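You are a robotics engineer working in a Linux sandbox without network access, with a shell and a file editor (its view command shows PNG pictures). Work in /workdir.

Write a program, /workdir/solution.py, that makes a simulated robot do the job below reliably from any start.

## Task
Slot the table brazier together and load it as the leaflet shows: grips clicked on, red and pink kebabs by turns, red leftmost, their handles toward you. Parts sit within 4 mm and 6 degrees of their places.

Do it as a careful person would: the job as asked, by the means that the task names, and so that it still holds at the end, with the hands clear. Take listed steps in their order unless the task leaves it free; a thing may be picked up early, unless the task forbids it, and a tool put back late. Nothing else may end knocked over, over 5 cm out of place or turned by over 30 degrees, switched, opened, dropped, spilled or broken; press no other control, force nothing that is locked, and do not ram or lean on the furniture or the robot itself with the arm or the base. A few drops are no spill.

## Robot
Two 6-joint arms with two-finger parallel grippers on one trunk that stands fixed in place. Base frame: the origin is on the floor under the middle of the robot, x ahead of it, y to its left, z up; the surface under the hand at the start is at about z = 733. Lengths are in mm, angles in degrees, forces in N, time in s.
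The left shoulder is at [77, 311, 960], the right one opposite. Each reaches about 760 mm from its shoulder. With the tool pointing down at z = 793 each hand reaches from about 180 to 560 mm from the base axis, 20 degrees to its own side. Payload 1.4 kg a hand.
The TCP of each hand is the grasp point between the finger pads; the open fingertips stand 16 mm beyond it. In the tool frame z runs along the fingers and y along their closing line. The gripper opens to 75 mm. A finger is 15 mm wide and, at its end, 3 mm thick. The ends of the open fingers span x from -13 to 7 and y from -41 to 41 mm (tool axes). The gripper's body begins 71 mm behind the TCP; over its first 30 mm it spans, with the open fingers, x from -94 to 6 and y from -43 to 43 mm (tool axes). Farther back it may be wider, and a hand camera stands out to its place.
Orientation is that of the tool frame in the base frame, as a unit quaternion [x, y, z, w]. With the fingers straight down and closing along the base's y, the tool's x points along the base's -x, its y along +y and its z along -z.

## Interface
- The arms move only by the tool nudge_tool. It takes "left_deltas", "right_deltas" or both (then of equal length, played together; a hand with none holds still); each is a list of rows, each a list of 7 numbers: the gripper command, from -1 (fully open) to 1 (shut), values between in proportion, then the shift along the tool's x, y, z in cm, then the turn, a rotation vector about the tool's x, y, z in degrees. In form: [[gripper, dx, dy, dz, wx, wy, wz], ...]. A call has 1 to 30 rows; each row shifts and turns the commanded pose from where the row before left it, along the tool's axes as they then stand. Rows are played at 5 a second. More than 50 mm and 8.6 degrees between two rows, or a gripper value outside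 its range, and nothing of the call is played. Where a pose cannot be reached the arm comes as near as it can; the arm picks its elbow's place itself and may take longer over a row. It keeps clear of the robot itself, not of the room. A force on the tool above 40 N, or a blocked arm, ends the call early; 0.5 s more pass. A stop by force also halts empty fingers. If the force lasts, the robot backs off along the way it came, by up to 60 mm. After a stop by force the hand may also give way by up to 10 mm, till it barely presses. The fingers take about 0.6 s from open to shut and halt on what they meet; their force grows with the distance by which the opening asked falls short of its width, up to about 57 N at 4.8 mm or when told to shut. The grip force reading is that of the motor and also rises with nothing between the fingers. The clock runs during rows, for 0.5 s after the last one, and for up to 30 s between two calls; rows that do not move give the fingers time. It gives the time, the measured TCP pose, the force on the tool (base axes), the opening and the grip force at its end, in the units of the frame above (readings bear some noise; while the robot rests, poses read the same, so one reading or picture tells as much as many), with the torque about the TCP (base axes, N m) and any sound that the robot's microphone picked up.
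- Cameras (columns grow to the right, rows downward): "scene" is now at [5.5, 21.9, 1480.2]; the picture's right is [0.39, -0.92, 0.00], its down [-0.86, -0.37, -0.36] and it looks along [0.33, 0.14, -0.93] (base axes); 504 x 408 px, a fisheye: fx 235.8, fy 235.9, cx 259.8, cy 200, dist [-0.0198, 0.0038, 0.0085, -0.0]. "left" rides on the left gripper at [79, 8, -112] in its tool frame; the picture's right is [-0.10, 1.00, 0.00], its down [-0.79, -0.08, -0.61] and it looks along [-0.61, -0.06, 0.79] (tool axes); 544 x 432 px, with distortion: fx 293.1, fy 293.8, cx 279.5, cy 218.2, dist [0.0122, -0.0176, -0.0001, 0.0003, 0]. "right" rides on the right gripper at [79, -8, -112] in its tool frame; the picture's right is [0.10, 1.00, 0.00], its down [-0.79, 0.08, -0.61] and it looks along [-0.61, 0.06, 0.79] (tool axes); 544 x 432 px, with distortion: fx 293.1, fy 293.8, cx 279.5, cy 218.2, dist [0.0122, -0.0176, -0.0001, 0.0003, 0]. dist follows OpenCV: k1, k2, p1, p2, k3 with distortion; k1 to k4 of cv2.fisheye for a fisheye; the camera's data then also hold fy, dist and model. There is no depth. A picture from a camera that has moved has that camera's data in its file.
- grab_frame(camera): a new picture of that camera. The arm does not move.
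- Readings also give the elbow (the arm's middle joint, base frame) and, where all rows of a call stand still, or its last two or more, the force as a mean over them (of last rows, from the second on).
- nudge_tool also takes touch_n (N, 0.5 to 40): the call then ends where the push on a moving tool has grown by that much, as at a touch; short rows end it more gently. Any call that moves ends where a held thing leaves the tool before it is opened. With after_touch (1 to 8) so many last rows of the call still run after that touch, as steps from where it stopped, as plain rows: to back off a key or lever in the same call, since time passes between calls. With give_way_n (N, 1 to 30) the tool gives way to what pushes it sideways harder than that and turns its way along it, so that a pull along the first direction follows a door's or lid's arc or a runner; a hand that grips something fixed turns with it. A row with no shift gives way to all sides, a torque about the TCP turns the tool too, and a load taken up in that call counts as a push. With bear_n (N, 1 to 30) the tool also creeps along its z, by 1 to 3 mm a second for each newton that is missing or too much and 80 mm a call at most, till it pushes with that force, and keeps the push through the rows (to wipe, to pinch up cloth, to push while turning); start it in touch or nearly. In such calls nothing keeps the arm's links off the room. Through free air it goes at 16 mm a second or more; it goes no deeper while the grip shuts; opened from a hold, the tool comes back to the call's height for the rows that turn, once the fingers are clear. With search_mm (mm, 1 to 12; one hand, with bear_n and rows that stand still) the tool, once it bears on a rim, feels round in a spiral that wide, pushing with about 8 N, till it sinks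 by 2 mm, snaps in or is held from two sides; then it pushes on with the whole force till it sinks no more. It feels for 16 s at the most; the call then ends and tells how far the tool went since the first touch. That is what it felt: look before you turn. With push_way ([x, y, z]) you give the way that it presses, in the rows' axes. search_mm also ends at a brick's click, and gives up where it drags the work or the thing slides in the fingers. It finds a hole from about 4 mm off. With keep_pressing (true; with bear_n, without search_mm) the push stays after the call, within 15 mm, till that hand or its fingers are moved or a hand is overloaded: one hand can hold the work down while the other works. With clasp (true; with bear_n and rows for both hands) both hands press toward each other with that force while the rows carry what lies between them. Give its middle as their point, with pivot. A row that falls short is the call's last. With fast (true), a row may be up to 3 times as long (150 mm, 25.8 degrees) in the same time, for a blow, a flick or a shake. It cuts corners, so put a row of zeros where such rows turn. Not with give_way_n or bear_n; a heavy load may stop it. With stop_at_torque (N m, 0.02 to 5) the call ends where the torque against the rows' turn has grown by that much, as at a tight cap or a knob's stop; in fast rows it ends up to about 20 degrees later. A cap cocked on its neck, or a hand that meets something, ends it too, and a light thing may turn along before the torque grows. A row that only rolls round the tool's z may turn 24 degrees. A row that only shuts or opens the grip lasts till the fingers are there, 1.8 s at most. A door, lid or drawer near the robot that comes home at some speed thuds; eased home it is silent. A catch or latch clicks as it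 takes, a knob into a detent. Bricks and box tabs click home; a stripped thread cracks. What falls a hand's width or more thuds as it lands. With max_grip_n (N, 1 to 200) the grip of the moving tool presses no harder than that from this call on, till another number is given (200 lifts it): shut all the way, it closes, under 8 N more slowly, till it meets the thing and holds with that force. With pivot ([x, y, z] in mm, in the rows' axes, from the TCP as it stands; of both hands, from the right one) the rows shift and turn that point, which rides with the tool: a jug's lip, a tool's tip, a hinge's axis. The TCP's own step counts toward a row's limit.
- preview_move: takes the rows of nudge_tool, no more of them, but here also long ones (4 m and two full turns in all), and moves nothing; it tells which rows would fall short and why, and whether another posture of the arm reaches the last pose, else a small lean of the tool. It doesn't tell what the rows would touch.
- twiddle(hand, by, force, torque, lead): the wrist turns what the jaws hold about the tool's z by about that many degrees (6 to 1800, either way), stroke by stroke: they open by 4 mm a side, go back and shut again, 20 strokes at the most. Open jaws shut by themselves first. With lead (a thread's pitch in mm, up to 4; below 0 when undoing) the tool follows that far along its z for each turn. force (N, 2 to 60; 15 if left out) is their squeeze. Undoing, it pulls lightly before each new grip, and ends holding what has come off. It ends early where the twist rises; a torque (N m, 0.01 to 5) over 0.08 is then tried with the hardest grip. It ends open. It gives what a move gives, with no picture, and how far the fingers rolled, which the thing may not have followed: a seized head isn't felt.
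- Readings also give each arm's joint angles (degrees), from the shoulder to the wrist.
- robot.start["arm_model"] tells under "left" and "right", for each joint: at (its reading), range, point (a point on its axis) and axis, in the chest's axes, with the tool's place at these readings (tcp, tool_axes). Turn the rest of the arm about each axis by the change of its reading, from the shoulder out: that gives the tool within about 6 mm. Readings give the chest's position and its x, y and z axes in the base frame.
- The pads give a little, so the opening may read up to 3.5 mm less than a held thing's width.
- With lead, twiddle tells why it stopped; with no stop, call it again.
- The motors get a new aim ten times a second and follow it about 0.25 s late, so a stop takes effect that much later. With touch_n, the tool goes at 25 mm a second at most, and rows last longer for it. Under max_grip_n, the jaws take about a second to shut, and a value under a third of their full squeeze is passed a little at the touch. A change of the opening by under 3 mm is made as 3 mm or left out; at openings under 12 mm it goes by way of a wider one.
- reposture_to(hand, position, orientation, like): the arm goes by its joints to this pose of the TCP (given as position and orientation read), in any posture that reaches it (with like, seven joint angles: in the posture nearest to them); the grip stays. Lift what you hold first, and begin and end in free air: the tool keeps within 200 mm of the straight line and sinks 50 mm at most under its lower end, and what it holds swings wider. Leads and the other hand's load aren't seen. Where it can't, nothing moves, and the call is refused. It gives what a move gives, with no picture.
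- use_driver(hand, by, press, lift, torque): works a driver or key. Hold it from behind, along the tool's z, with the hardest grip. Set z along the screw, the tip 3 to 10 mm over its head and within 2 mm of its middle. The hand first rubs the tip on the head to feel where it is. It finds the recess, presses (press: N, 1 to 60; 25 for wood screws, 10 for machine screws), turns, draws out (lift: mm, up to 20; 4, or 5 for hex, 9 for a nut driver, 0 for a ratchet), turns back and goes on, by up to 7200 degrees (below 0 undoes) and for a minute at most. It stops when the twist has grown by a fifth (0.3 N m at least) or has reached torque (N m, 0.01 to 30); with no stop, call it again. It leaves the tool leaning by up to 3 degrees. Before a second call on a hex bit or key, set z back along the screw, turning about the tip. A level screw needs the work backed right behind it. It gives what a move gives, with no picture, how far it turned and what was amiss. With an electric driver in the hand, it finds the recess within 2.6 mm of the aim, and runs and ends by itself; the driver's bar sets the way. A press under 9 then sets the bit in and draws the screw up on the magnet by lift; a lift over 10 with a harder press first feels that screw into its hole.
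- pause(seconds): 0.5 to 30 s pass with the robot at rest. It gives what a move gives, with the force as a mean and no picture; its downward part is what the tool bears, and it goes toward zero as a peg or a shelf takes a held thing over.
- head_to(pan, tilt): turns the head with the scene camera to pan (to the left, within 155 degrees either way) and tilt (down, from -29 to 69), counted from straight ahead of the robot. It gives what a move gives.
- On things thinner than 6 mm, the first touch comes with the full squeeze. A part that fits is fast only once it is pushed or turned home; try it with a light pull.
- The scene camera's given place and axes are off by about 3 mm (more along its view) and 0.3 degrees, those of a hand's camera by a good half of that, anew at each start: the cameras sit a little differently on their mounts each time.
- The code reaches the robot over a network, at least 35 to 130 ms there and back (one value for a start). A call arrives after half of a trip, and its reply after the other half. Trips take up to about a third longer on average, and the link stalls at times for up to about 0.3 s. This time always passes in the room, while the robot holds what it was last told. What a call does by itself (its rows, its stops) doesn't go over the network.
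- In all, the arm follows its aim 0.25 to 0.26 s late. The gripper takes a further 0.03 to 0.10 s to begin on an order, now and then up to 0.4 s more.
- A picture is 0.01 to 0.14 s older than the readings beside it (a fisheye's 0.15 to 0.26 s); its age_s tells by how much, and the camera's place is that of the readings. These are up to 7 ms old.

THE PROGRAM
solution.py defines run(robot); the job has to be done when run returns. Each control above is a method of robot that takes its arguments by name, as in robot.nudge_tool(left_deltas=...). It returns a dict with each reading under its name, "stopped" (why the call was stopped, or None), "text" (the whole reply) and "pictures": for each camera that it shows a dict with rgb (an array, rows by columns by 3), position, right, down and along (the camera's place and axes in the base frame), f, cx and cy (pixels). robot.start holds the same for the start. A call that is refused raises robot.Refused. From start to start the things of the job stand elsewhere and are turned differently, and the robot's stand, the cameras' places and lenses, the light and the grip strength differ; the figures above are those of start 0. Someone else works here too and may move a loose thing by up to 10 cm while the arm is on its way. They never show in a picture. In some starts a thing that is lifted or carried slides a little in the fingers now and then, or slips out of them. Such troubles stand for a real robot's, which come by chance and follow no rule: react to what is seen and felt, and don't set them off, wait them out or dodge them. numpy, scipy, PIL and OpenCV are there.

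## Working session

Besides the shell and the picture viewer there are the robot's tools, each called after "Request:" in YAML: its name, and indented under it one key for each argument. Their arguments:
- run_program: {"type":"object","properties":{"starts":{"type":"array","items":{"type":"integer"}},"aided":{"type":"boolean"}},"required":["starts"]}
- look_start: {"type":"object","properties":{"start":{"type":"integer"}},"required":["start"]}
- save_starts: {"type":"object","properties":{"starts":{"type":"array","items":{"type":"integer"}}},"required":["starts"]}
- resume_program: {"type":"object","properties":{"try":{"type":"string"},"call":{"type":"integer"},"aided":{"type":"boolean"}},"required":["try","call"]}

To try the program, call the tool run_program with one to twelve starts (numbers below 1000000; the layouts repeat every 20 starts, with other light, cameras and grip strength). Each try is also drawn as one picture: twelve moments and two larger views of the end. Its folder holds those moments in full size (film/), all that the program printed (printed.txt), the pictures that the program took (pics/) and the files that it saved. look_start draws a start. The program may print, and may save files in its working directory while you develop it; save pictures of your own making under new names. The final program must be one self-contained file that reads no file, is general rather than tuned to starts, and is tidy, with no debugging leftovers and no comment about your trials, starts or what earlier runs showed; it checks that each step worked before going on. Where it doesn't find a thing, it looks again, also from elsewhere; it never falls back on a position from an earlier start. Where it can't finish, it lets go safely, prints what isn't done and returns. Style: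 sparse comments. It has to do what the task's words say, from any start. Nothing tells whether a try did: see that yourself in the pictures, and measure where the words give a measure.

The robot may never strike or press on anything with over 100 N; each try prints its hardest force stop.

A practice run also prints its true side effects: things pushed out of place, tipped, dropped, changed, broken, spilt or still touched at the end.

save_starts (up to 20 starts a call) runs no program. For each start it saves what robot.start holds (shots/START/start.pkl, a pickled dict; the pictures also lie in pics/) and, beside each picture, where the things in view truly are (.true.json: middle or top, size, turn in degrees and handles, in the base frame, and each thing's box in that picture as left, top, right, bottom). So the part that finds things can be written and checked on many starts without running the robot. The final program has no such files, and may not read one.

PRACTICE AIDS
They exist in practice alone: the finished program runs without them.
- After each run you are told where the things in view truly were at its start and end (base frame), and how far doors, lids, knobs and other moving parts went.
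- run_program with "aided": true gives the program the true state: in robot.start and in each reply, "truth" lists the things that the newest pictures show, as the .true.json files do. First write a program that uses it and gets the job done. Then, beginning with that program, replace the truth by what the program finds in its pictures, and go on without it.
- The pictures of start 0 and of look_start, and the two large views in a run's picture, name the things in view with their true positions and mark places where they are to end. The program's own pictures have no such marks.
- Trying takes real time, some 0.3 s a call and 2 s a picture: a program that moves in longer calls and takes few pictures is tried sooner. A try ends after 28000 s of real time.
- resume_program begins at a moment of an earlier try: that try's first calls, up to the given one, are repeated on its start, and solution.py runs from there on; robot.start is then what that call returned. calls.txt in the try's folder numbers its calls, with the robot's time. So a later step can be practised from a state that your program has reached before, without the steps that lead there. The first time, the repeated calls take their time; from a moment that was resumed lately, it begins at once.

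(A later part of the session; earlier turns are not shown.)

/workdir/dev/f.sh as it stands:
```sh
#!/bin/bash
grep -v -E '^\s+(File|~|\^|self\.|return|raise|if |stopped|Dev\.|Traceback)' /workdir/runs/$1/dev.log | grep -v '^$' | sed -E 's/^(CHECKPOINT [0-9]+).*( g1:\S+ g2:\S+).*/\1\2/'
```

Request:
run_program:
  starts: [412,413,414,415,416,417,418,419,405,410,402,401]
  aided: true

```text
start 412: the program ran to its end; ended at 1097 s after 656 calls; force stops 0; side effects: none; picture: runs/078_start412/film.png
truly, at the start (base frame, mm): brazier base middle [473.0, -1.0, 747.0], turned 86.0 degrees; brazier end plate middle [500.0, 330.0, 801.0], turned -90.0 degrees; notched side plate middle [390.0, 330.0, 776.0], turned -90.0 degrees; brazier end plate middle [668.0, 298.0, 744.0], turned 88.0 degrees; notched side plate middle [445.0, 330.0, 776.0], turned -90.0 degrees; coal grate middle [284.0, 351.0, 749.0], turned -91.0 degrees; charcoal briquette middle [241.0, 88.0, 749.0], turned 134.0 degrees; charcoal briquette middle [268.0, -118.0, 749.0], turned -50.0 degrees; lamb cube kebab middle [441.0, -228.0, 751.0], turned -87.0 degrees; minced kebab middle [446.0, -322.0, 751.0], turned -87.0 degrees; lamb cube kebab middle [444.0, -275.0, 751.0], turned -87.0 degrees; minced kebab middle [455.0, -462.0, 751.0], turned -87.0 degrees; lamb cube kebab middle [452.0, -415.0, 751.0], turned -87.0 degrees; minced kebab middle [449.0, -368.0, 751.0], turned -87.0 degrees; wooden carrying grip middle [230.0, -224.0, 739.0], turned -77.0 degrees; wooden carrying grip middle [239.0, -435.0, 739.0], turned 37.0 degrees
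truly, at the end (base frame, mm): brazier base middle [465.0, 9.0, 747.0], turned 103.0 degrees; brazier end plate middle [438.0, 128.0, 803.0], turned -167.0 degrees; notched side plate middle [402.0, -6.0, 808.0], turned 103.0 degrees; brazier end plate middle [493.0, -110.0, 803.0], turned 13.0 degrees; notched side plate middle [529.0, 23.0, 809.0], turned -77.0 degrees; coal grate middle [465.0, 10.0, 791.0], turned -77.0 degrees; charcoal briquette middle [480.0, -58.0, 795.0], turned -77.0 degrees; charcoal briquette middle [449.0, 75.0, 795.0], turned -77.0 degrees; lamb cube kebab middle [427.0, 20.0, 839.0], turned -77.0 degrees; minced kebab middle [452.0, -91.0, 839.0], turned -77.0 degrees; lamb cube kebab middle [444.0, -54.0, 839.0], turned -77.0 degrees; minced kebab middle [417.0, 56.0, 839.0], turned -76.0 degrees; lamb cube kebab middle [409.0, 94.0, 839.0], turned -77.0 degrees; minced kebab middle [433.0, -18.0, 839.0], turned -77.0 degrees; wooden carrying grip middle [493.0, -110.0, 863.0], turned 13.0 degrees; wooden carrying grip middle [438.0, 128.0, 863.0], turned -168.0 degrees
setback: grate has slipped out of the fingers
the brazier is assembled and loaded
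MEASURED worst 2.3 mm (pink), 1 deg
tilt 1

start 413: the program ran to its end; ended at 970 s after 551 calls; force stops 0; side effects: none; picture: runs/078_start413/film.png
truly, at the start (base frame, mm): brazier base middle [493.0, 84.0, 747.0], turned -91.0 degrees; brazier end plate middle [484.0, 408.0, 801.0], turned 87.0 degrees; notched side plate middle [390.0, 430.0, 776.0], turned -90.0 degrees; brazier end plate middle [690.0, 450.0, 744.0], turned -127.0 degrees; notched side plate middle [445.0, 430.0, 776.0], turned -90.0 degrees; coal grate middle [263.0, 472.0, 749.0], turned -86.0 degrees; charcoal briquette middle [304.0, 217.0, 749.0], turned -64.0 degrees; charcoal briquette middle [312.0, -7.0, 749.0], turned 77.0 degrees; lamb cube kebab middle [471.0, -147.0, 751.0], turned -84.0 degrees; minced kebab middle [481.0, -240.0, 751.0], turned -84.0 degrees; lamb cube kebab middle [476.0, -194.0, 751.0], turned -84.0 degrees; minced kebab middle [494.0, -381.0, 751.0], turned -84.0 degrees; lamb cube kebab middle [490.0, -334.0, 751.0], turned -84.0 degrees; minced kebab middle [485.0, -287.0, 751.0], turned -84.0 degrees; wooden carrying grip middle [231.0, -12.0, 739.0], turned 81.0 degrees; wooden carrying grip middle [278.0, -148.0, 746.0], turned -64.0 degrees
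truly, at the end (base frame, mm): brazier base middle [479.0, 72.0, 747.0], turned -91.0 degrees; brazier end plate middle [481.0, 194.0, 803.0], turned -1.0 degrees; notched side plate middle [414.0, 73.0, 808.0], turned 89.0 degrees; brazier end plate middle [477.0, -50.0, 803.0], turned 179.0 degrees; notched side plate middle [543.0, 70.0, 808.0], turned 89.0 degrees; coal grate middle [479.0, 73.0, 791.0], turned -91.0 degrees; charcoal briquette middle [479.0, 139.0, 795.0], turned -91.0 degrees; charcoal briquette middle [478.0, 4.0, 795.0], turned 89.0 degrees; lamb cube kebab middle [448.0, 168.0, 839.0], turned -91.0 degrees; minced kebab middle [444.0, 53.0, 839.0], turned -91.0 degrees; lamb cube kebab middle [444.0, 15.0, 839.0], turned -91.0 degrees; minced kebab middle [445.0, 130.0, 839.0], turned -91.0 degrees; lamb cube kebab middle [444.0, 91.0, 839.0], turned -91.0 degrees; minced kebab middle [443.0, -22.0, 839.0], turned -92.0 degrees; wooden carrying grip middle [477.0, -50.0, 863.0], turned -1.0 degrees; wooden carrying grip middle [481.0, 193.0, 863.0], turned -1.0 degrees
setback: red_kebab1 has slipped out of the fingers
the brazier is assembled and loaded
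MEASURED worst 2.5 mm (red), 1 deg
tilt 0

start 414: the program ran to its end; ended at 867 s after 479 calls; force stops 0; side effects: none; picture: runs/078_start414/film.png
truly, at the start (base frame, mm): brazier base middle [507.0, 110.0, 747.0], turned -88.0 degrees; brazier end plate middle [550.0, 430.0, 801.0], turned -90.0 degrees; notched side plate middle [440.0, 430.0, 776.0], turned -90.0 degrees; brazier end plate middle [605.0, 430.0, 801.0], turned -90.0 degrees; notched side plate middle [495.0, 430.0, 776.0], turned -90.0 degrees; coal grate middle [337.0, 403.0, 749.0], turned -88.0 degrees; charcoal briquette middle [317.0, 172.0, 749.0], turned 111.0 degrees; charcoal briquette middle [330.0, -14.0, 749.0], turned 30.0 degrees; lamb cube kebab middle [495.0, -148.0, 751.0], turned -92.0 degrees; minced kebab middle [492.0, -242.0, 751.0], turned -92.0 degrees; lamb cube kebab middle [493.0, -195.0, 751.0], turned -92.0 degrees; minced kebab middle [488.0, -383.0, 751.0], turned -92.0 degrees; lamb cube kebab middle [489.0, -336.0, 751.0], turned -92.0 degrees; minced kebab middle [491.0, -289.0, 751.0], turned -92.0 degrees; wooden carrying grip middle [304.0, -167.0, 739.0], turned 66.0 degrees; wooden carrying grip middle [281.0, -275.0, 746.0], turned -63.0 degrees
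truly, at the end (base frame, mm): brazier base middle [501.0, 90.0, 747.0], turned -83.0 degrees; brazier end plate middle [486.0, 211.0, 803.0], turned 7.0 degrees; notched side plate middle [437.0, 82.0, 808.0], turned 97.0 degrees; brazier end plate middle [517.0, -31.0, 803.0], turned -173.0 degrees; notched side plate middle [566.0, 98.0, 808.0], turned 97.0 degrees; coal grate middle [503.0, 91.0, 791.0], turned -83.0 degrees; charcoal briquette middle [493.0, 157.0, 795.0], turned 97.0 degrees; charcoal briquette middle [509.0, 23.0, 795.0], turned -83.0 degrees; lamb cube kebab middle [456.0, 180.0, 839.0], turned -82.0 degrees; minced kebab middle [469.0, 67.0, 839.0], turned -83.0 degrees; lamb cube kebab middle [465.0, 105.0, 839.0], turned -83.0 degrees; minced kebab middle [461.0, 142.0, 839.0], turned -83.0 degrees; lamb cube kebab middle [474.0, 30.0, 839.0], turned -83.0 degrees; minced kebab middle [479.0, -8.0, 839.0], turned -83.0 degrees; wooden carrying grip middle [517.0, -30.0, 863.0], turned -173.0 degrees; wooden carrying grip middle [486.0, 211.0, 863.0], turned 7.0 degrees
the brazier is assembled and loaded
MEASURED worst 2.2 mm (grate), 1 deg
tilt 0

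start 415: the program ran to its end; ended at 1228 s after 666 calls; force stops 0; side effects: none; picture: runs/078_start415/film.png
truly, at the start (base frame, mm): brazier base middle [516.0, 77.0, 747.0], turned -172.0 degrees; brazier end plate middle [550.0, 380.0, 801.0], turned -90.0 degrees; notched side plate middle [440.0, 380.0, 776.0], turned -90.0 degrees; brazier end plate middle [681.0, 407.0, 744.0], turned -63.0 degrees; notched side plate middle [495.0, 380.0, 776.0], turned -90.0 degrees; coal grate middle [327.0, 332.0, 749.0], turned 90.0 degrees; charcoal briquette middle [292.0, 134.0, 749.0], turned 95.0 degrees; charcoal briquette middle [303.0, -223.0, 749.0], turned 88.0 degrees; lamb cube kebab middle [487.0, -159.0, 751.0], turned -74.0 degrees; minced kebab middle [513.0, -250.0, 751.0], turned -74.0 degrees; lamb cube kebab middle [500.0, -205.0, 751.0], turned -74.0 degrees; minced kebab middle [551.0, -386.0, 751.0], turned -74.0 degrees; lamb cube kebab middle [539.0, -340.0, 751.0], turned -74.0 degrees; minced kebab middle [526.0, -295.0, 751.0], turned -74.0 degrees; wooden carrying grip middle [285.0, -68.0, 739.0], turned -127.0 degrees; wooden carrying grip middle [264.0, -321.0, 746.0], turned -91.0 degrees
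truly, at the end (base frame, mm): brazier base middle [507.0, 66.0, 747.0], turned -81.0 degrees; brazier end plate middle [488.0, 187.0, 803.0], turned -171.0 degrees; notched side plate middle [442.0, 56.0, 808.0], turned 99.0 degrees; brazier end plate middle [526.0, -54.0, 803.0], turned 9.0 degrees; notched side plate middle [571.0, 77.0, 809.0], turned 99.0 degrees; coal grate middle [507.0, 68.0, 791.0], turned 99.0 degrees; charcoal briquette middle [496.0, 134.0, 795.0], turned 99.0 degrees; charcoal briquette middle [517.0, 1.0, 795.0], turned 99.0 degrees; lamb cube kebab middle [468.0, 80.0, 839.0], turned -81.0 degrees; minced kebab middle [476.0, 42.0, 839.0], turned 99.0 degrees; lamb cube kebab middle [481.0, 4.0, 839.0], turned -81.0 degrees; minced kebab middle [463.0, 118.0, 839.0], turned -81.0 degrees; lamb cube kebab middle [460.0, 155.0, 839.0], turned -81.0 degrees; minced kebab middle [490.0, -33.0, 839.0], turned -81.0 degrees; wooden carrying grip middle [488.0, 187.0, 863.0], turned -171.0 degrees; wooden carrying grip middle [526.0, -54.0, 863.0], turned 9.0 degrees
setback: end_plate1 has slipped out of the fingers
setback: lost sight of grate
setback: lost sight of grate
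setback: pink_kebab2 has slipped out of the fingers
the brazier is assembled and loaded
measure failed AssertionError()

start 416: the program ran to its end; ended at 984 s after 563 calls; force stops 0; side effects: none; picture: runs/078_start416/film.png
truly, at the start (base frame, mm): brazier base middle [531.0, 50.0, 747.0], turned -94.0 degrees; brazier end plate middle [663.0, 389.0, 749.0], turned 91.0 degrees; notched side plate middle [440.0, 380.0, 776.0], turned -90.0 degrees; brazier end plate middle [620.0, 495.0, 759.0], turned -89.0 degrees; notched side plate middle [495.0, 380.0, 776.0], turned -90.0 degrees; coal grate middle [322.0, 345.0, 749.0], turned -86.0 degrees; charcoal briquette middle [305.0, 74.0, 749.0], turned 28.0 degrees; charcoal briquette middle [359.0, -66.0, 749.0], turned -111.0 degrees; lamb cube kebab middle [493.0, -205.0, 751.0], turned -78.0 degrees; minced kebab middle [512.0, -297.0, 751.0], turned -78.0 degrees; lamb cube kebab middle [503.0, -251.0, 751.0], turned -78.0 degrees; minced kebab middle [540.0, -435.0, 751.0], turned -78.0 degrees; lamb cube kebab middle [531.0, -389.0, 751.0], turned -78.0 degrees; minced kebab middle [521.0, -343.0, 751.0], turned -78.0 degrees; wooden carrying grip middle [280.0, -121.0, 746.0], turned -99.0 degrees; wooden carrying grip middle [291.0, -287.0, 746.0], turned -64.0 degrees
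truly, at the end (base frame, mm): brazier base middle [498.0, 59.0, 747.0], turned -80.0 degrees; brazier end plate middle [519.0, -61.0, 803.0], turned 10.0 degrees; notched side plate middle [434.0, 48.0, 808.0], turned 100.0 degrees; brazier end plate middle [477.0, 179.0, 803.0], turned 10.0 degrees; notched side plate middle [562.0, 71.0, 808.0], turned 100.0 degrees; coal grate middle [499.0, 59.0, 791.0], turned -80.0 degrees; charcoal briquette middle [487.0, 126.0, 795.0], turned -80.0 degrees; charcoal briquette middle [508.0, -8.0, 795.0], turned -80.0 degrees; lamb cube kebab middle [460.0, 71.0, 839.0], turned -80.0 degrees; minced kebab middle [468.0, 35.0, 839.0], turned -80.0 degrees; lamb cube kebab middle [473.0, -3.0, 839.0], turned -80.0 degrees; minced kebab middle [455.0, 110.0, 839.0], turned -80.0 degrees; lamb cube kebab middle [447.0, 147.0, 839.0], turned -80.0 degrees; minced kebab middle [481.0, -39.0, 839.0], turned -80.0 degrees; wooden carrying grip middle [477.0, 179.0, 863.0], turned 10.0 degrees; wooden carrying grip middle [519.0, -61.0, 863.0], turned 10.0 degrees
setback: lost sight of grip2
red_kebab1 does not sit right
the brazier is assembled and loaded
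MEASURED worst 2.0 mm (pink), 0 deg
tilt 0

start 417: the program ran to its end; ended at 910 s after 474 calls; force stops 5, the hardest at 45 N; side effects: none; picture: runs/078_start417/film.png
truly, at the start (base frame, mm): brazier base middle [491.0, 90.0, 747.0], turned -86.0 degrees; brazier end plate middle [586.0, 416.0, 768.0], turned 89.0 degrees; notched side plate middle [390.0, 430.0, 776.0], turned -90.0 degrees; brazier end plate middle [666.0, 442.0, 744.0], turned -91.0 degrees; notched side plate middle [445.0, 430.0, 776.0], turned -90.0 degrees; coal grate middle [283.0, 458.0, 749.0], turned 71.0 degrees; charcoal briquette middle [303.0, 169.0, 749.0], turned 125.0 degrees; charcoal briquette middle [253.0, 55.0, 749.0], turned 5.0 degrees; lamb cube kebab middle [447.0, -130.0, 751.0], turned -90.0 degrees; minced kebab middle [447.0, -224.0, 751.0], turned -90.0 degrees; lamb cube kebab middle [447.0, -177.0, 751.0], turned -90.0 degrees; minced kebab middle [448.0, -365.0, 751.0], turned -90.0 degrees; lamb cube kebab middle [448.0, -318.0, 751.0], turned -90.0 degrees; minced kebab middle [448.0, -271.0, 751.0], turned -90.0 degrees; wooden carrying grip middle [240.0, -21.0, 739.0], turned 140.0 degrees; wooden carrying grip middle [241.0, -164.0, 739.0], turned 149.0 degrees
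truly, at the end (base frame, mm): brazier base middle [492.0, 88.0, 747.0], turned -86.0 degrees; brazier end plate middle [498.0, 215.0, 809.0], turned 8.0 degrees; notched side plate middle [435.0, 85.0, 809.0], turned 91.0 degrees; brazier end plate middle [501.0, -33.0, 804.0], turned -176.0 degrees; notched side plate middle [360.0, 161.0, 750.0], turned -82.0 degrees; coal grate middle [283.0, 458.0, 749.0], turned 71.0 degrees; charcoal briquette middle [298.0, 169.0, 749.0], turned 119.0 degrees; charcoal briquette middle [253.0, 55.0, 749.0], turned 5.0 degrees; lamb cube kebab middle [447.0, -130.0, 751.0], turned -90.0 degrees; minced kebab middle [447.0, -224.0, 751.0], turned -90.0 degrees; lamb cube kebab middle [447.0, -177.0, 751.0], turned -90.0 degrees; minced kebab middle [448.0, -365.0, 751.0], turned -90.0 degrees; lamb cube kebab middle [448.0, -318.0, 751.0], turned -90.0 degrees; minced kebab middle [448.0, -271.0, 751.0], turned -90.0 degrees; wooden carrying grip middle [240.0, -21.0, 739.0], turned 140.0 degrees; wooden carrying grip middle [241.0, -164.0, 739.0], turned 149.0 degrees
setback: out of reach
setback: side_plate2 has slipped out of the fingers
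setback: out of reach
setback: side_plate2 does not go in
setback: the arm fell short
setback: the arm fell short
setback: the arm fell short
setback: the arm fell short
not done: grate, side_plate2, red_kebab1, red_kebab2, red_kebab3, pink_kebab1, pink_kebab2, pink_kebab3, briquette1, briquette2, grip1, grip2
measure failed AssertionError()

start 418: the program ran to its end; ended at 1037 s after 556 calls; force stops 0; side effects: none; picture: runs/078_start418/film.png
truly, at the start (base frame, mm): brazier base middle [562.0, 18.0, 747.0], turned -91.0 degrees; brazier end plate middle [600.0, 330.0, 801.0], turned -90.0 degrees; notched side plate middle [490.0, 330.0, 776.0], turned -90.0 degrees; brazier end plate middle [717.0, 358.0, 753.0], turned -88.0 degrees; notched side plate middle [545.0, 330.0, 776.0], turned -90.0 degrees; coal grate middle [369.0, 251.0, 749.0], turned -95.0 degrees; charcoal briquette middle [370.0, 94.0, 749.0], turned 175.0 degrees; charcoal briquette middle [379.0, -13.0, 749.0], turned -48.0 degrees; lamb cube kebab middle [528.0, -222.0, 751.0], turned -95.0 degrees; minced kebab middle [520.0, -316.0, 751.0], turned -95.0 degrees; lamb cube kebab middle [524.0, -269.0, 751.0], turned -95.0 degrees; minced kebab middle [508.0, -457.0, 751.0], turned -95.0 degrees; lamb cube kebab middle [512.0, -410.0, 751.0], turned -95.0 degrees; minced kebab middle [516.0, -363.0, 751.0], turned -95.0 degrees; wooden carrying grip middle [319.0, -190.0, 739.0], turned 95.0 degrees; wooden carrying grip middle [328.0, -313.0, 746.0], turned -76.0 degrees
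truly, at the end (base frame, mm): brazier base middle [463.0, 5.0, 747.0], turned -82.0 degrees; brazier end plate middle [446.0, 126.0, 803.0], turned -173.0 degrees; notched side plate middle [398.0, -4.0, 808.0], turned 97.0 degrees; brazier end plate middle [478.0, -116.0, 803.0], turned -172.0 degrees; notched side plate middle [527.0, 13.0, 808.0], turned 97.0 degrees; coal grate middle [463.0, 6.0, 791.0], turned -83.0 degrees; charcoal briquette middle [453.0, 73.0, 795.0], turned 96.0 degrees; charcoal briquette middle [472.0, -64.0, 795.0], turned 97.0 degrees; lamb cube kebab middle [434.0, -56.0, 839.0], turned -82.0 degrees; minced kebab middle [432.0, -18.0, 839.0], turned -83.0 degrees; lamb cube kebab middle [415.0, 94.0, 839.0], turned -83.0 degrees; minced kebab middle [441.0, -93.0, 839.0], turned -83.0 degrees; lamb cube kebab middle [426.0, 19.0, 839.0], turned -83.0 degrees; minced kebab middle [421.0, 58.0, 839.0], turned -83.0 degrees; wooden carrying grip middle [478.0, -116.0, 863.0], turned 8.0 degrees; wooden carrying grip middle [446.0, 126.0, 863.0], turned 8.0 degrees
the brazier is assembled and loaded
MEASURED worst 1.8 mm (red), 2 deg
tilt 0

start 419: the program ran to its end; ended at 1017 s after 557 calls; force stops 0; side effects: none; picture: runs/078_start419/film.png
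truly, at the start (base frame, mm): brazier base middle [527.0, 58.0, 747.0], turned -93.0 degrees; brazier end plate middle [550.0, 380.0, 801.0], turned -90.0 degrees; notched side plate middle [440.0, 380.0, 776.0], turned -90.0 degrees; brazier end plate middle [688.0, 409.0, 744.0], turned -76.0 degrees; notched side plate middle [495.0, 380.0, 776.0], turned -90.0 degrees; coal grate middle [319.0, 430.0, 749.0], turned -88.0 degrees; charcoal briquette middle [360.0, -56.0, 749.0], turned 69.0 degrees; charcoal briquette middle [299.0, 97.0, 749.0], turned 174.0 degrees; lamb cube kebab middle [504.0, -218.0, 751.0], turned -84.0 degrees; minced kebab middle [514.0, -312.0, 751.0], turned -84.0 degrees; lamb cube kebab middle [509.0, -265.0, 751.0], turned -84.0 degrees; minced kebab middle [528.0, -452.0, 751.0], turned -84.0 degrees; lamb cube kebab middle [523.0, -405.0, 751.0], turned -84.0 degrees; minced kebab middle [519.0, -358.0, 751.0], turned -84.0 degrees; wooden carrying grip middle [308.0, -206.0, 739.0], turned 64.0 degrees; wooden carrying grip middle [273.0, -313.0, 746.0], turned -94.0 degrees
truly, at the end (base frame, mm): brazier base middle [491.0, 41.0, 747.0], turned -89.0 degrees; brazier end plate middle [487.0, 162.0, 803.0], turned -178.0 degrees; notched side plate middle [426.0, 39.0, 808.0], turned 91.0 degrees; brazier end plate middle [493.0, -81.0, 804.0], turned 2.0 degrees; notched side plate middle [556.0, 42.0, 808.0], turned 92.0 degrees; coal grate middle [492.0, 40.0, 791.0], turned -89.0 degrees; charcoal briquette middle [490.0, 107.0, 795.0], turned -89.0 degrees; charcoal briquette middle [493.0, -27.0, 795.0], turned 92.0 degrees; lamb cube kebab middle [455.0, 59.0, 839.0], turned -89.0 degrees; minced kebab middle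 [455.0, 20.0, 839.0], turned -88.0 degrees; lamb cube kebab middle [456.0, -17.0, 839.0], turned -88.0 degrees; minced kebab middle [456.0, 97.0, 839.0], turned -88.0 degrees; lamb cube kebab middle [454.0, 134.0, 839.0], turned -89.0 degrees; minced kebab middle [459.0, -55.0, 839.0], turned -88.0 degrees; wooden carrying grip middle [493.0, -81.0, 863.0], turned 1.0 degrees; wooden carrying grip middle [487.0, 162.0, 863.0], turned 2.0 degrees
setback: lost sight of grip2
the brazier is assembled and loaded
MEASURED worst 2.1 mm (briq), 1 deg
tilt 0

start 405: the program ran to its end; ended at 1014 s after 573 calls; force stops 0; side effects: none; picture: runs/078_start405/film.png
truly, at the start (base frame, mm): brazier base middle [483.0, -2.0, 747.0], turned -91.0 degrees; brazier end plate middle [550.0, 330.0, 801.0], turned -90.0 degrees; notched side plate middle [440.0, 330.0, 776.0], turned -90.0 degrees; brazier end plate middle [671.0, 305.0, 745.0], turned -112.0 degrees; notched side plate middle [495.0, 330.0, 776.0], turned -90.0 degrees; coal grate middle [337.0, 457.0, 749.0], turned 88.0 degrees; charcoal briquette middle [307.0, 209.0, 749.0], turned -43.0 degrees; charcoal briquette middle [294.0, -56.0, 749.0], turned -149.0 degrees; lamb cube kebab middle [477.0, -258.0, 751.0], turned -81.0 degrees; minced kebab middle [492.0, -351.0, 751.0], turned -81.0 degrees; lamb cube kebab middle [484.0, -305.0, 751.0], turned -81.0 degrees; minced kebab middle [514.0, -490.0, 751.0], turned -81.0 degrees; lamb cube kebab middle [507.0, -444.0, 751.0], turned -81.0 degrees; minced kebab middle [499.0, -398.0, 751.0], turned -81.0 degrees; wooden carrying grip middle [276.0, -195.0, 739.0], turned -100.0 degrees; wooden carrying grip middle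 [298.0, -383.0, 739.0], turned -98.0 degrees
truly, at the end (base frame, mm): brazier base middle [464.0, 5.0, 747.0], turned -77.0 degrees; brazier end plate middle [437.0, 124.0, 803.0], turned -167.0 degrees; notched side plate middle [401.0, -10.0, 808.0], turned 103.0 degrees; brazier end plate middle [491.0, -114.0, 803.0], turned 13.0 degrees; notched side plate middle [527.0, 20.0, 808.0], turned 103.0 degrees; coal grate middle [464.0, 4.0, 791.0], turned 102.0 degrees; charcoal briquette middle [448.0, 71.0, 795.0], turned -77.0 degrees; charcoal briquette middle [480.0, -62.0, 795.0], turned -77.0 degrees; lamb cube kebab middle [408.0, 90.0, 839.0], turned -77.0 degrees; minced kebab middle [418.0, 53.0, 839.0], turned -78.0 degrees; lamb cube kebab middle [425.0, 16.0, 839.0], turned -77.0 degrees; minced kebab middle [452.0, -95.0, 839.0], turned -77.0 degrees; lamb cube kebab middle [443.0, -58.0, 839.0], turned -77.0 degrees; minced kebab middle [433.0, -21.0, 839.0], turned -77.0 degrees; wooden carrying grip middle [491.0, -114.0, 863.0], turned 13.0 degrees; wooden carrying grip middle [437.0, 124.0, 863.0], turned -167.0 degrees
setback: side_plate2 has slipped out of the fingers
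the brazier is assembled and loaded
MEASURED worst 1.2 mm (pink), 1 deg
tilt 0

start 410: the program ran to its end; ended at 865 s after 492 calls; force stops 0; side effects: none; picture: runs/078_start410/film.png
truly, at the start (base frame, mm): brazier base middle [439.0, 113.0, 747.0], turned -93.0 degrees; brazier end plate middle [500.0, 430.0, 801.0], turned -90.0 degrees; notched side plate middle [390.0, 430.0, 776.0], turned -90.0 degrees; brazier end plate middle [652.0, 434.0, 795.0], turned 22.0 degrees; notched side plate middle [445.0, 430.0, 776.0], turned -90.0 degrees; coal grate middle [259.0, 447.0, 749.0], turned -89.0 degrees; charcoal briquette middle [264.0, 214.0, 749.0], turned -97.0 degrees; charcoal briquette middle [273.0, 75.0, 749.0], turned 124.0 degrees; lamb cube kebab middle [468.0, -134.0, 751.0], turned -96.0 degrees; minced kebab middle [459.0, -227.0, 751.0], turned -96.0 degrees; lamb cube kebab middle [463.0, -181.0, 751.0], turned -96.0 degrees; minced kebab middle [444.0, -368.0, 751.0], turned -96.0 degrees; lamb cube kebab middle [449.0, -321.0, 751.0], turned -96.0 degrees; minced kebab middle [454.0, -274.0, 751.0], turned -96.0 degrees; wooden carrying grip middle [269.0, -36.0, 739.0], turned -177.0 degrees; wooden carrying grip middle [249.0, -222.0, 739.0], turned 25.0 degrees
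truly, at the end (base frame, mm): brazier base middle [464.0, 93.0, 747.0], turned -87.0 degrees; brazier end plate middle [456.0, 215.0, 803.0], turned -177.0 degrees; notched side plate middle [398.0, 89.0, 808.0], turned 93.0 degrees; brazier end plate middle [470.0, -29.0, 803.0], turned 3.0 degrees; notched side plate middle [528.0, 97.0, 808.0], turned -87.0 degrees; coal grate middle [463.0, 94.0, 791.0], turned -87.0 degrees; charcoal briquette middle [466.0, 26.0, 795.0], turned -87.0 degrees; charcoal briquette middle [459.0, 161.0, 795.0], turned 93.0 degrees; lamb cube kebab middle [424.0, 186.0, 839.0], turned -86.0 degrees; minced kebab middle [427.0, 147.0, 839.0], turned -87.0 degrees; lamb cube kebab middle [427.0, 110.0, 839.0], turned -87.0 degrees; minced kebab middle [435.0, -4.0, 839.0], turned -86.0 degrees; lamb cube kebab middle [433.0, 35.0, 839.0], turned -87.0 degrees; minced kebab middle [430.0, 71.0, 839.0], turned -87.0 degrees; wooden carrying grip middle [456.0, 215.0, 863.0], turned -177.0 degrees; wooden carrying grip middle [470.0, -28.0, 863.0], turned 3.0 degrees
the brazier is assembled and loaded
MEASURED worst 2.1 mm (briq), 1 deg
tilt 0

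start 402: the program ran to its end; ended at 874 s after 490 calls; force stops 0; side effects: mangal minced broken; picture: runs/078_start402/film.png
truly, at the start (base frame, mm): brazier base middle [454.0, 22.0, 747.0], turned -91.0 degrees; brazier end plate middle [500.0, 330.0, 801.0], turned -90.0 degrees; notched side plate middle [390.0, 330.0, 776.0], turned -90.0 degrees; brazier end plate middle [630.0, 291.0, 750.0], turned 16.0 degrees; notched side plate middle [445.0, 330.0, 776.0], turned -90.0 degrees; coal grate middle [290.0, 341.0, 749.0], turned 95.0 degrees; charcoal briquette middle [255.0, -1.0, 749.0], turned -130.0 degrees; charcoal briquette middle [251.0, -118.0, 749.0], turned 87.0 degrees; lamb cube kebab middle [434.0, -199.0, 751.0], turned -84.0 degrees; minced kebab middle [444.0, -293.0, 751.0], turned -84.0 degrees; lamb cube kebab middle [439.0, -246.0, 751.0], turned -84.0 degrees; minced kebab middle [458.0, -433.0, 751.0], turned -84.0 degrees; lamb cube kebab middle [453.0, -386.0, 751.0], turned -84.0 degrees; minced kebab middle [449.0, -340.0, 751.0], turned -84.0 degrees; wooden carrying grip middle [236.0, -213.0, 739.0], turned -39.0 degrees; wooden carrying grip middle [243.0, -406.0, 746.0], turned -109.0 degrees
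truly, at the end (base frame, mm): brazier base middle [454.0, 22.0, 747.0], turned -91.0 degrees; brazier end plate middle [454.0, 144.0, 803.0], turned 179.0 degrees; notched side plate middle [388.0, 23.0, 808.0], turned 89.0 degrees; brazier end plate middle [452.0, -100.0, 803.0], turned -1.0 degrees; notched side plate middle [518.0, 22.0, 808.0], turned 89.0 degrees; coal grate middle [453.0, 23.0, 791.0], turned 89.0 degrees; charcoal briquette middle [452.0, -46.0, 795.0], turned -91.0 degrees; charcoal briquette middle [454.0, 90.0, 795.0], turned 89.0 degrees; lamb cube kebab middle [419.0, 41.0, 839.0], turned -91.0 degrees; minced kebab middle [419.0, 4.0, 839.0], turned -91.0 degrees; lamb cube kebab middle [418.0, -34.0, 839.0], turned -91.0 degrees; minced kebab middle [419.0, 80.0, 839.0], turned -90.0 degrees; lamb cube kebab middle [420.0, 117.0, 839.0], turned -91.0 degrees; minced kebab middle [418.0, -72.0, 839.0], turned -90.0 degrees; wooden carrying grip middle [454.0, 144.0, 863.0], turned 180.0 degrees; wooden carrying grip middle [452.0, -100.0, 863.0], turned -1.0 degrees
setback: lost sight of grip2
setback: lost sight of grip2
setback: lost sight of grip2
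the brazier is assembled and loaded
MEASURED worst 1.4 mm (briq), 1 deg
tilt 0

start 401: the program ran to its end; ended at 1167 s after 632 calls; force stops 1, the hardest at 40 N; side effects: mangal minced broken; mangal minced is still touched; picture: runs/078_start401/film.png
truly, at the start (base frame, mm): brazier base middle [561.0, -34.0, 747.0], turned 95.0 degrees; brazier end plate middle [550.0, 280.0, 801.0], turned -90.0 degrees; notched side plate middle [440.0, 280.0, 776.0], turned -90.0 degrees; brazier end plate middle [642.0, 371.0, 745.0], turned -62.0 degrees; notched side plate middle [495.0, 280.0, 776.0], turned -90.0 degrees; coal grate middle [350.0, 221.0, 749.0], turned -89.0 degrees; charcoal briquette middle [336.0, -72.0, 749.0], turned 138.0 degrees; charcoal briquette middle [283.0, -157.0, 749.0], turned -166.0 degrees; lamb cube kebab middle [503.0, -303.0, 751.0], turned -83.0 degrees; minced kebab middle [515.0, -397.0, 751.0], turned -83.0 degrees; lamb cube kebab middle [509.0, -350.0, 751.0], turned -83.0 degrees; minced kebab middle [532.0, -537.0, 751.0], turned -83.0 degrees; lamb cube kebab middle [526.0, -490.0, 751.0], turned -83.0 degrees; minced kebab middle [520.0, -443.0, 751.0], turned -83.0 degrees; wooden carrying grip middle [376.0, -173.0, 739.0], turned -2.0 degrees; wooden carrying grip middle [323.0, -462.0, 746.0], turned -102.0 degrees
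truly, at the end (base frame, mm): brazier base middle [467.0, -65.0, 747.0], turned 90.0 degrees; brazier end plate middle [467.0, 57.0, 803.0], turned 180.0 degrees; notched side plate middle [402.0, -65.0, 808.0], turned -90.0 degrees; brazier end plate middle [467.0, -187.0, 804.0], turned 0.0 degrees; notched side plate middle [532.0, -65.0, 808.0], turned -90.0 degrees; coal grate middle [468.0, -65.0, 791.0], turned -90.0 degrees; charcoal briquette middle [468.0, 3.0, 795.0], turned -90.0 degrees; charcoal briquette middle [467.0, -132.0, 795.0], turned -90.0 degrees; lamb cube kebab middle [433.0, 30.0, 839.0], turned -90.0 degrees; minced kebab middle [432.0, -8.0, 839.0], turned -90.0 degrees; lamb cube kebab middle [433.0, -46.0, 839.0], turned -90.0 degrees; minced kebab middle [244.0, -430.0, 992.0], turned -125.0 degrees; lamb cube kebab middle [434.0, -122.0, 839.0], turned -90.0 degrees; minced kebab middle [433.0, -83.0, 839.0], turned -90.0 degrees; wooden carrying grip middle [467.0, -186.0, 863.0], turned 0.0 degrees; wooden carrying grip middle [467.0, 57.0, 863.0], turned 0.0 degrees
pink_kebab2 does not sit right
setback: the hand met something
setback: no spot to leave pink_kebab2 for another grasp
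setback: no spot to leave pink_kebab2 for another grasp
setback: no spot to leave pink_kebab2 for another grasp
setback: no spot to leave pink_kebab2 for another grasp
setback: no spot to leave pink_kebab2 for another grasp
not done: pink_kebab2
measure failed AssertionError()
```

```bash
cd /workdir; bash dev/f.sh 078_start417 | sed -n '19,140p' | cut -c1-170
```

```text
  [39] L G:73/51/0.8 S2:43/73/1.4 S1:39/84/0.9
    end plates {'end_plate1': np.float64(0.6214510274666702), 'end_plate2': np.float64(0.6015626848556619)}
CHECKPOINT 39 g1:7/1/1 g2:8/0/180
    choose ('left', 'end_plate1') skew [ 0.  19.1 32.2 85.   0.   0. ] 23.3
    doubt {'left'} 0.7 0.71 False 0.25 [-0.1 -0.   0.   0.1  0.1  0. ]
    doubt {'left'} 0.7 0.69 False 1.0 [-0.2  0.2 -0.5  0.6  0.4  0. ]
  [43] L E2:30/64/1.0 S2:55/70/2.4 Q1:13/85/1.0 E1*:37/71/1.3
    at grasp [-0.6  0.2  2.5]
    closed 4.7 [-0.6  2.6 -0.3 -0.7 -0.1  0.2]
  [48] L S2:65/86/2.3 E2:19/62/1.6 S1:37/65/0.9 E1*:45/89/1.9
    in hand 4.7 [-2.5  0.8 -0.3 -0.7  0.3 -0. ] 
CHECKPOINT 48 g1:7/1/1 g2:8/0/180
    put end_plate1 left ('end_plate', 0) [inf inf]
  [50] L g1:6/89/1.0 E1*:45/83/1.0
  [53] R B:20/95/1.4 r1:22/90/0.9 E2:16/82/0.5 E1*:34/78/3.2
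  [55] R B:20/97/2.1 r1:22/90/1.6 E2:17/84/0.7 E1*:35/82/1.8
    taking [ 0.6 -0.8 -0.1]
    closed 2.9 [ 0.7  0.4 -0.8 -0.1  0.3 -0.2]
  [63] R B:21/100/1.6 E2:17/83/0.9 r1:19/91/0.4 E1*:38/87/0.6
CHECKPOINT 63 g1:7/1/1 g2:8/0/180
    put end_plate1 right ('end_plate', 0) [inf inf]
  [65] R B:27/99/1.3 Q1:15/98/1.4 E2:8/81/0.7 E1*:37/88/0.5
    doubt {'right', 'left'} 0.7 0.76 False 0.25 [ 0.2  0.   0.   0.   0.  -0. ] [0.3 0.1 0.  0.1 0.  0.1]
    doubt {'right', 'left'} 0.7 0.74 False 1.0 [ 0.3  0.   0.   0.1 -0.1 -0.1] [0.3 0.3 0.  0.3 0.1 0.4]
  [68] L p3:11/47/1.8 p2:11/44/1.6 r3:11/65/3.0 E1*:43/83/2.7
  [70] L p1:11/81/1.9 p3:11/65/0.7 r2:11/46/0.7 E1*:46/79/0.9
    taking [ 0.1 -0.8 -1.3]
    closed 2.9 [-0.9  0.9 -1.2  0.1 -0.1  0.3]
    doubt {'left'} 0.64 0.63 False 0.25 [ 0.  0.  0.  0.  0. -0.]
    doubt {'left'} 0.64 0.66 False 1.0 [ 0.3 -0.1  0.   0.1 -0.1 -0.3]
  [78] L p3:14/75/0.7 p1:12/74/0.8 r2:12/38/0.3 E1*:36/91/1.0
CHECKPOINT 78 g1:7/1/1 g2:8/0/180
    put end_plate1 left ('end_plate', 0) [inf 0.4]
  [80] L E2:30/69/0.8 S2:28/83/1.4 E1*:36/73/1.2 B*:17/87/1.5
    blind [ 1.4 -0.1 27.6  0.  -0.1  0.1]
  [83] L E2:29/68/1.4 S2:30/85/0.6 E1*:36/75/1.2 B*:17/92/0.6
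  [84] R G:37/69/0.9 E2:9/68/0.3 E1*:38/87/3.5 B*:11/84/1.7
    mouth [-3.3 -0.3 29.3  0.2  2.7 -0. ] [0.4 0.3 0.3 0.1 0.3 0.1]
    dip (0, 0) [ 0.7 -0.3  9.1 -0.1 -0.2  0.2] [ 0.4 -0.1 -0.9]
  [89] L E2:28/66/1.3 S2:25/85/1.2 E1*:35/81/0.7 B*:15/83/1.2
    down [ 1.8  0.1 -0.8 -0.  -0.4  0.2] [ 0.6 -0.1  1.8]
  [93] R G:38/69/0.5 E2:14/78/0.4 E1*:41/82/1.2
    placed [ 0.6 -0.1 -0.5  0.1  0.1  0. ]
CHECKPOINT 93 g1:7/1/1 g2:8/0/180
    choose ('left', 'end_plate2') skew [-4.2 23.1 25.1 59.6 13.6  7.9] 13.9
    doubt {'left'} 0.68 0.69 False 0.25 [ 0.   0.1  0.  -0.  -0.   0. ]
    doubt {'left'} 0.68 0.67 False 1.0 [-0.1  0.2  0.  -0.1  0.2 -0. ]
  [97] L E2*:35/67/1.1
    at grasp [ 0.1 -0.3  5. ]
    closed 4.7 [-3.1 -0.5 -1.3 -0.7 -1.   0.1]
  [104] L E2*:41/91/2.1
    in hand 4.7 [ 1.8  0.5  4.  -1.2 -1.2 -0.4] 
CHECKPOINT 104 g1:7/1/1 g2:8/0/180
    put end_plate2 left ('end_plate', 1) [inf inf]
    doubt {'left'} 0.65 0.67 False 0.25 [0.2 0.  0.  0.  0.  0. ]
    doubt {'left'} 0.65 0.85 True 1.0 [ 0.1  0.2  0.2 -0.3  0.   0.5]
  [106] L B:13/98/0.5 g1:9/72/2.3 T:7/84/0.1 E2*:40/91/0.6
  [109] R B:12/95/0.8 E1:12/94/0.6 T:7/100/0.7 E2*:45/90/1.1
  [111] R E1:13/90/0.8 B:12/99/0.8 T:6/100/0.5 E2*:49/90/0.9
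    taking [0.1 0.4 0.3]
    closed 2.9 [ 0.3  0.5 -0.7  0.1 -0.1 -0.1]
  [120] R G:10/87/0.9 E1:13/90/0.9 B:13/95/0.1 E2*:41/97/0.6
CHECKPOINT 120 g1:7/1/1 g2:7/0/180
    put end_plate2 right ('end_plate', 1) [inf 0.9]
  [122] R T:9/86/2.2 E2*:39/94/0.5 B*:10/95/1.4
    blind [ 0.  -0.7 27.6  0.   0.   0.1]
  [127] R T:10/79/0.9 r1:9/89/1.1 E2*:38/96/0.4 B*:11/96/0.8
  [128] L Q2:17/79/1.0 E2*:34/82/2.4 B*:8/86/0.5
    mouth [-1.1  0.  28.7  0.1 -0.1  0.2] [0.3 0.3 0.4 0.1 0.2 0.1]
    dip (0, 0) [-0.2 -0.7 10.9  0.   0.1 -0.1] [ 0.  -0.7  0.9]
  [135] R T:10/99/0.2 r1:10/87/1.3 r3:9/100/0.3 E2*:37/94/0.5 B*:12/100/0.9
    down [ 0.2 -0.5 -1.8  0.1  0.   0. ] [-0.1 -0.2  1. ]
  [139] L Q2:17/78/0.6 p1:11/66/0.2 r2:11/47/0.3 E2*:37/87/1.5
    placed [ 0.1 -0.1 -0.8 -0.2 -0.   0.1]
CHECKPOINT 139 g1:7/1/1 g2:7/0/180
    choose ('left', 'side_plate1') flat [  0.9   0.   60.9 179.4   0.  -14.1] 0.9
  [144] L G:136/81/1.9 S2:47/75/1.7 S1*:57/97/4.7
    at grasp [0.2 0.7 0.1]
    closed 2.9 [ 0.3 -1.6 -1.4  0.3  0.2 -0.1]
  [151] L G:139/82/0.8 S2:57/80/1.3 S1*:40/88/2.0
    in hand 2.9 [ 1.4  0.2 -3.2 -0.9  1.2  0.4] 
CHECKPOINT 151 g1:7/1/1 g2:7/0/180
    put side_plate1 left ('side_plate', 0) [0.7 inf]
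  [154] L E2:27/85/0.7 Q2:20/78/1.8 g1:11/95/0.9 S1*:39/80/1.4 B*:11/95/0.2
    blind [ 1.5  0.7 73.4  0.2 -0.   0.2]
  [157] L E2:26/68/2.6 Q2:21/76/1.2 g1:12/94/0.2 S1*:38/81/0.7 B*:10/99/1.5
  [158] R G:66/85/1.7 E2:24/54/0.6 E1:17/73/0.7 S1*:57/95/3.4 B*:10/98/1.4
    mouth [-1.4  0.1 66.4 -0.1  0.4  0.3] [0.4 0.3 0.2 0.2 0.1 0.1]
    dip (0, 0) [ 0.   0.8 53.7  0.4  0.1  0.3] [-0.5  0.1 -1.2]
  [164] L E2:24/89/1.2 Q2:20/74/0.8 g1:12/89/0.2 S1*:37/79/0.3
    halt 42 [-0.2  0.9 41.8  0.4  0.1  0.2]
    halt [ 0.3 -0.6 42.  -0.   0.   0.2]
    down [-0.1 -0.1 -1.3 -0.3 -0.2  0.1] [-0.1 -0.3  1.7]
  [173] R G:66/86/1.8 E2:23/72/1.0 E1:17/83/0.9 S1*:50/90/1.0
    placed [-0.1 -0.  -0.5  0.2 -0.1  0.1]
CHECKPOINT 173 g1:7/1/1 g2:7/0/180
    choose ('left', 'side_plate2') flat [   2.7    0.    60.3   -0.  -153.    -0. ] 4.1
  [177] L G:157/74/1.8 S2*:50/96/4.0
    at grasp [-0.5  0.  -0.6]
    closed 2.9 [ 0.1 -0.5 -0.6  0.5  0.1  0.3]
  [183] L G:155/72/3.0 S2*:33/96/4.4
    in hand 2.9 [ -4.3   0.6   3.2   1.9 -10.9   0.7] 
CHECKPOINT 183 g1:7/1/1 g2:7/0/180
    put side_plate2 left ('side_plate', 1) [ 5. inf]
    doubt {'left'} 0.65 0.69 False 0.25 [ 0.   0.  -0.1 -0.3 -0.1 -0.1]
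    doubt {'left'} 0.65 0.81 True 1.0 [ 0.1  0.6 -0.4 -0.4 -0.5 -0. ]
  [186] L E2:32/67/0.9 S1:54/88/3.3 Q1:13/100/1.5 S2*:22/92/1.6 B*:8/62/0.5
    blind [ -3.9 -12.3  80.1  -2.6   0.8   0.1]
    doubt {'left'} 0.28 0.44 False 0.25 [ 0.1  0.1 -0.2 -0.3 -0.2 -0. ]
    doubt {'left'} 0.28 0.54 False 1.0 [-0.5  0.1 -0.6 -1.4  0.2 -0.2]
  [195] L S1:57/15/1.2 G:16/33/1.0 E2:26/45/2.6 S2*:21/99/0.6 B*:9/19/0.2
    doubt {'right', 'left'} 0.7 0.72 False 0.25 [-0.   0.1 -0.  -0.1  0.  -0. ] [ 0.   0.2 -0.1 -0.1 -0.2 -0. ]
    doubt {'right', 'left'} 0.7 0.73 False 1.0 [-0.1  0.3 -0.1 -0.2  0.2 -0.2] [ 0.   0.2 -0.1 -0.1 -0.2 -0. ]
  [196] R E1:26/85/0.8 E2:24/81/1.0 T:7/72/0.8 S2*:44/48/1.6 B*:10/89/1.1
    mouth [ -4.5 -12.3  79.3  -2.7   2.2   0.1] [6.6 0.7 4.9 0.3 5.2 0.2]
    dip (0, 0) [-2.  -7.5 62.8 -2.2  0.6 -0.9] [ 5.3 -1.1  7.3]
    dip (0, 1.5) [-0.6  2.4 55.9  0.2  0.1 -0.1] [-0.7 -0.5  0.9]
    doubt {'left'} 0.46 0.46 False 0.25 [ 0.1  0.5 -0.3 -0.3 -0.4 -0. ]
    doubt {'left'} 0.46 0.69 True 1.0 [ 0.1  0.8 -0.8 -1.5 -0.4 -0.1]
  [208] L S1:69/78/2.4 G:11/27/1.8 Q1:10/50/1.0 S2*:21/41/0.6
    halt 42 [-3.  -4.9 47.  -0.6  1.6  0.6]
    halt [-1.4 -6.  43.  -1.3  0.2  0. ]
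```

```bash
cd /workdir; ls; ls runs | tail -20; wc -l src/*; cat dev/go.sh
```

```text
bak
dev
pics
runs
shots
solution.py
src
start0
truths.txt
v
074_start327
074_start328
074_start329
074_start330
074_start331
075_start330
076_start330
077_start330
078_start401
078_start402
078_start405
078_start410
078_start412
078_start413
078_start414
078_start415
078_start416
078_start417
078_start418
078_start419
      0 src/__pycache__
    165 src/a_geometry.py
    264 src/b_shapes.py
    189 src/c_belief.py
    253 src/d_vision.py
    436 src/e_search.py
    297 src/f_motion.py
    291 src/g_looking.py
    200 src/h_grasps.py
    331 src/i_handling.py
    512 src/j_job.py
   2938 total
#!/bin/bash
# usage: go.sh [run ck [steps]]  -> writes the dev driver as solution.py
cd /workdir; cp dev/driver.py solution.py
if [ -n "$2" ]; then sed -i "s/^RESUME=None/RESUME=('$(basename runs/$1*)',$2)/" solution.py; fi
if [ -n "$3" ]; then sed -i "s/^STEPS=999/STEPS=$3/" solution.py; fi
grep -E "^(RESUME|STEPS)" solution.py
if [ -n "$DROPS" ]; then sed -i "s/^DROPS={}/DROPS=dict($DROPS)/" solution.py; grep ^DROPS solution.py; fi

if [ -n "$TOPPLE" ]; then sed -i "s/^TOPPLE={}/TOPPLE=dict($TOPPLE)/" solution.py; grep ^TOPPLE solution.py; fi
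if [ -n "$OFFSET" ]; then sed -i "s/^OFFSET={}/OFFSET=dict($OFFSET)/" solution.py; grep ^OFFSET solution.py; fi
if [ -n "$UNTIL" ]; then sed -i "s/^UNTIL=99/UNTIL=$UNTIL/" solution.py; grep ^UNTIL solution.py; fiwc: src/__pycache__: Is a directory
```

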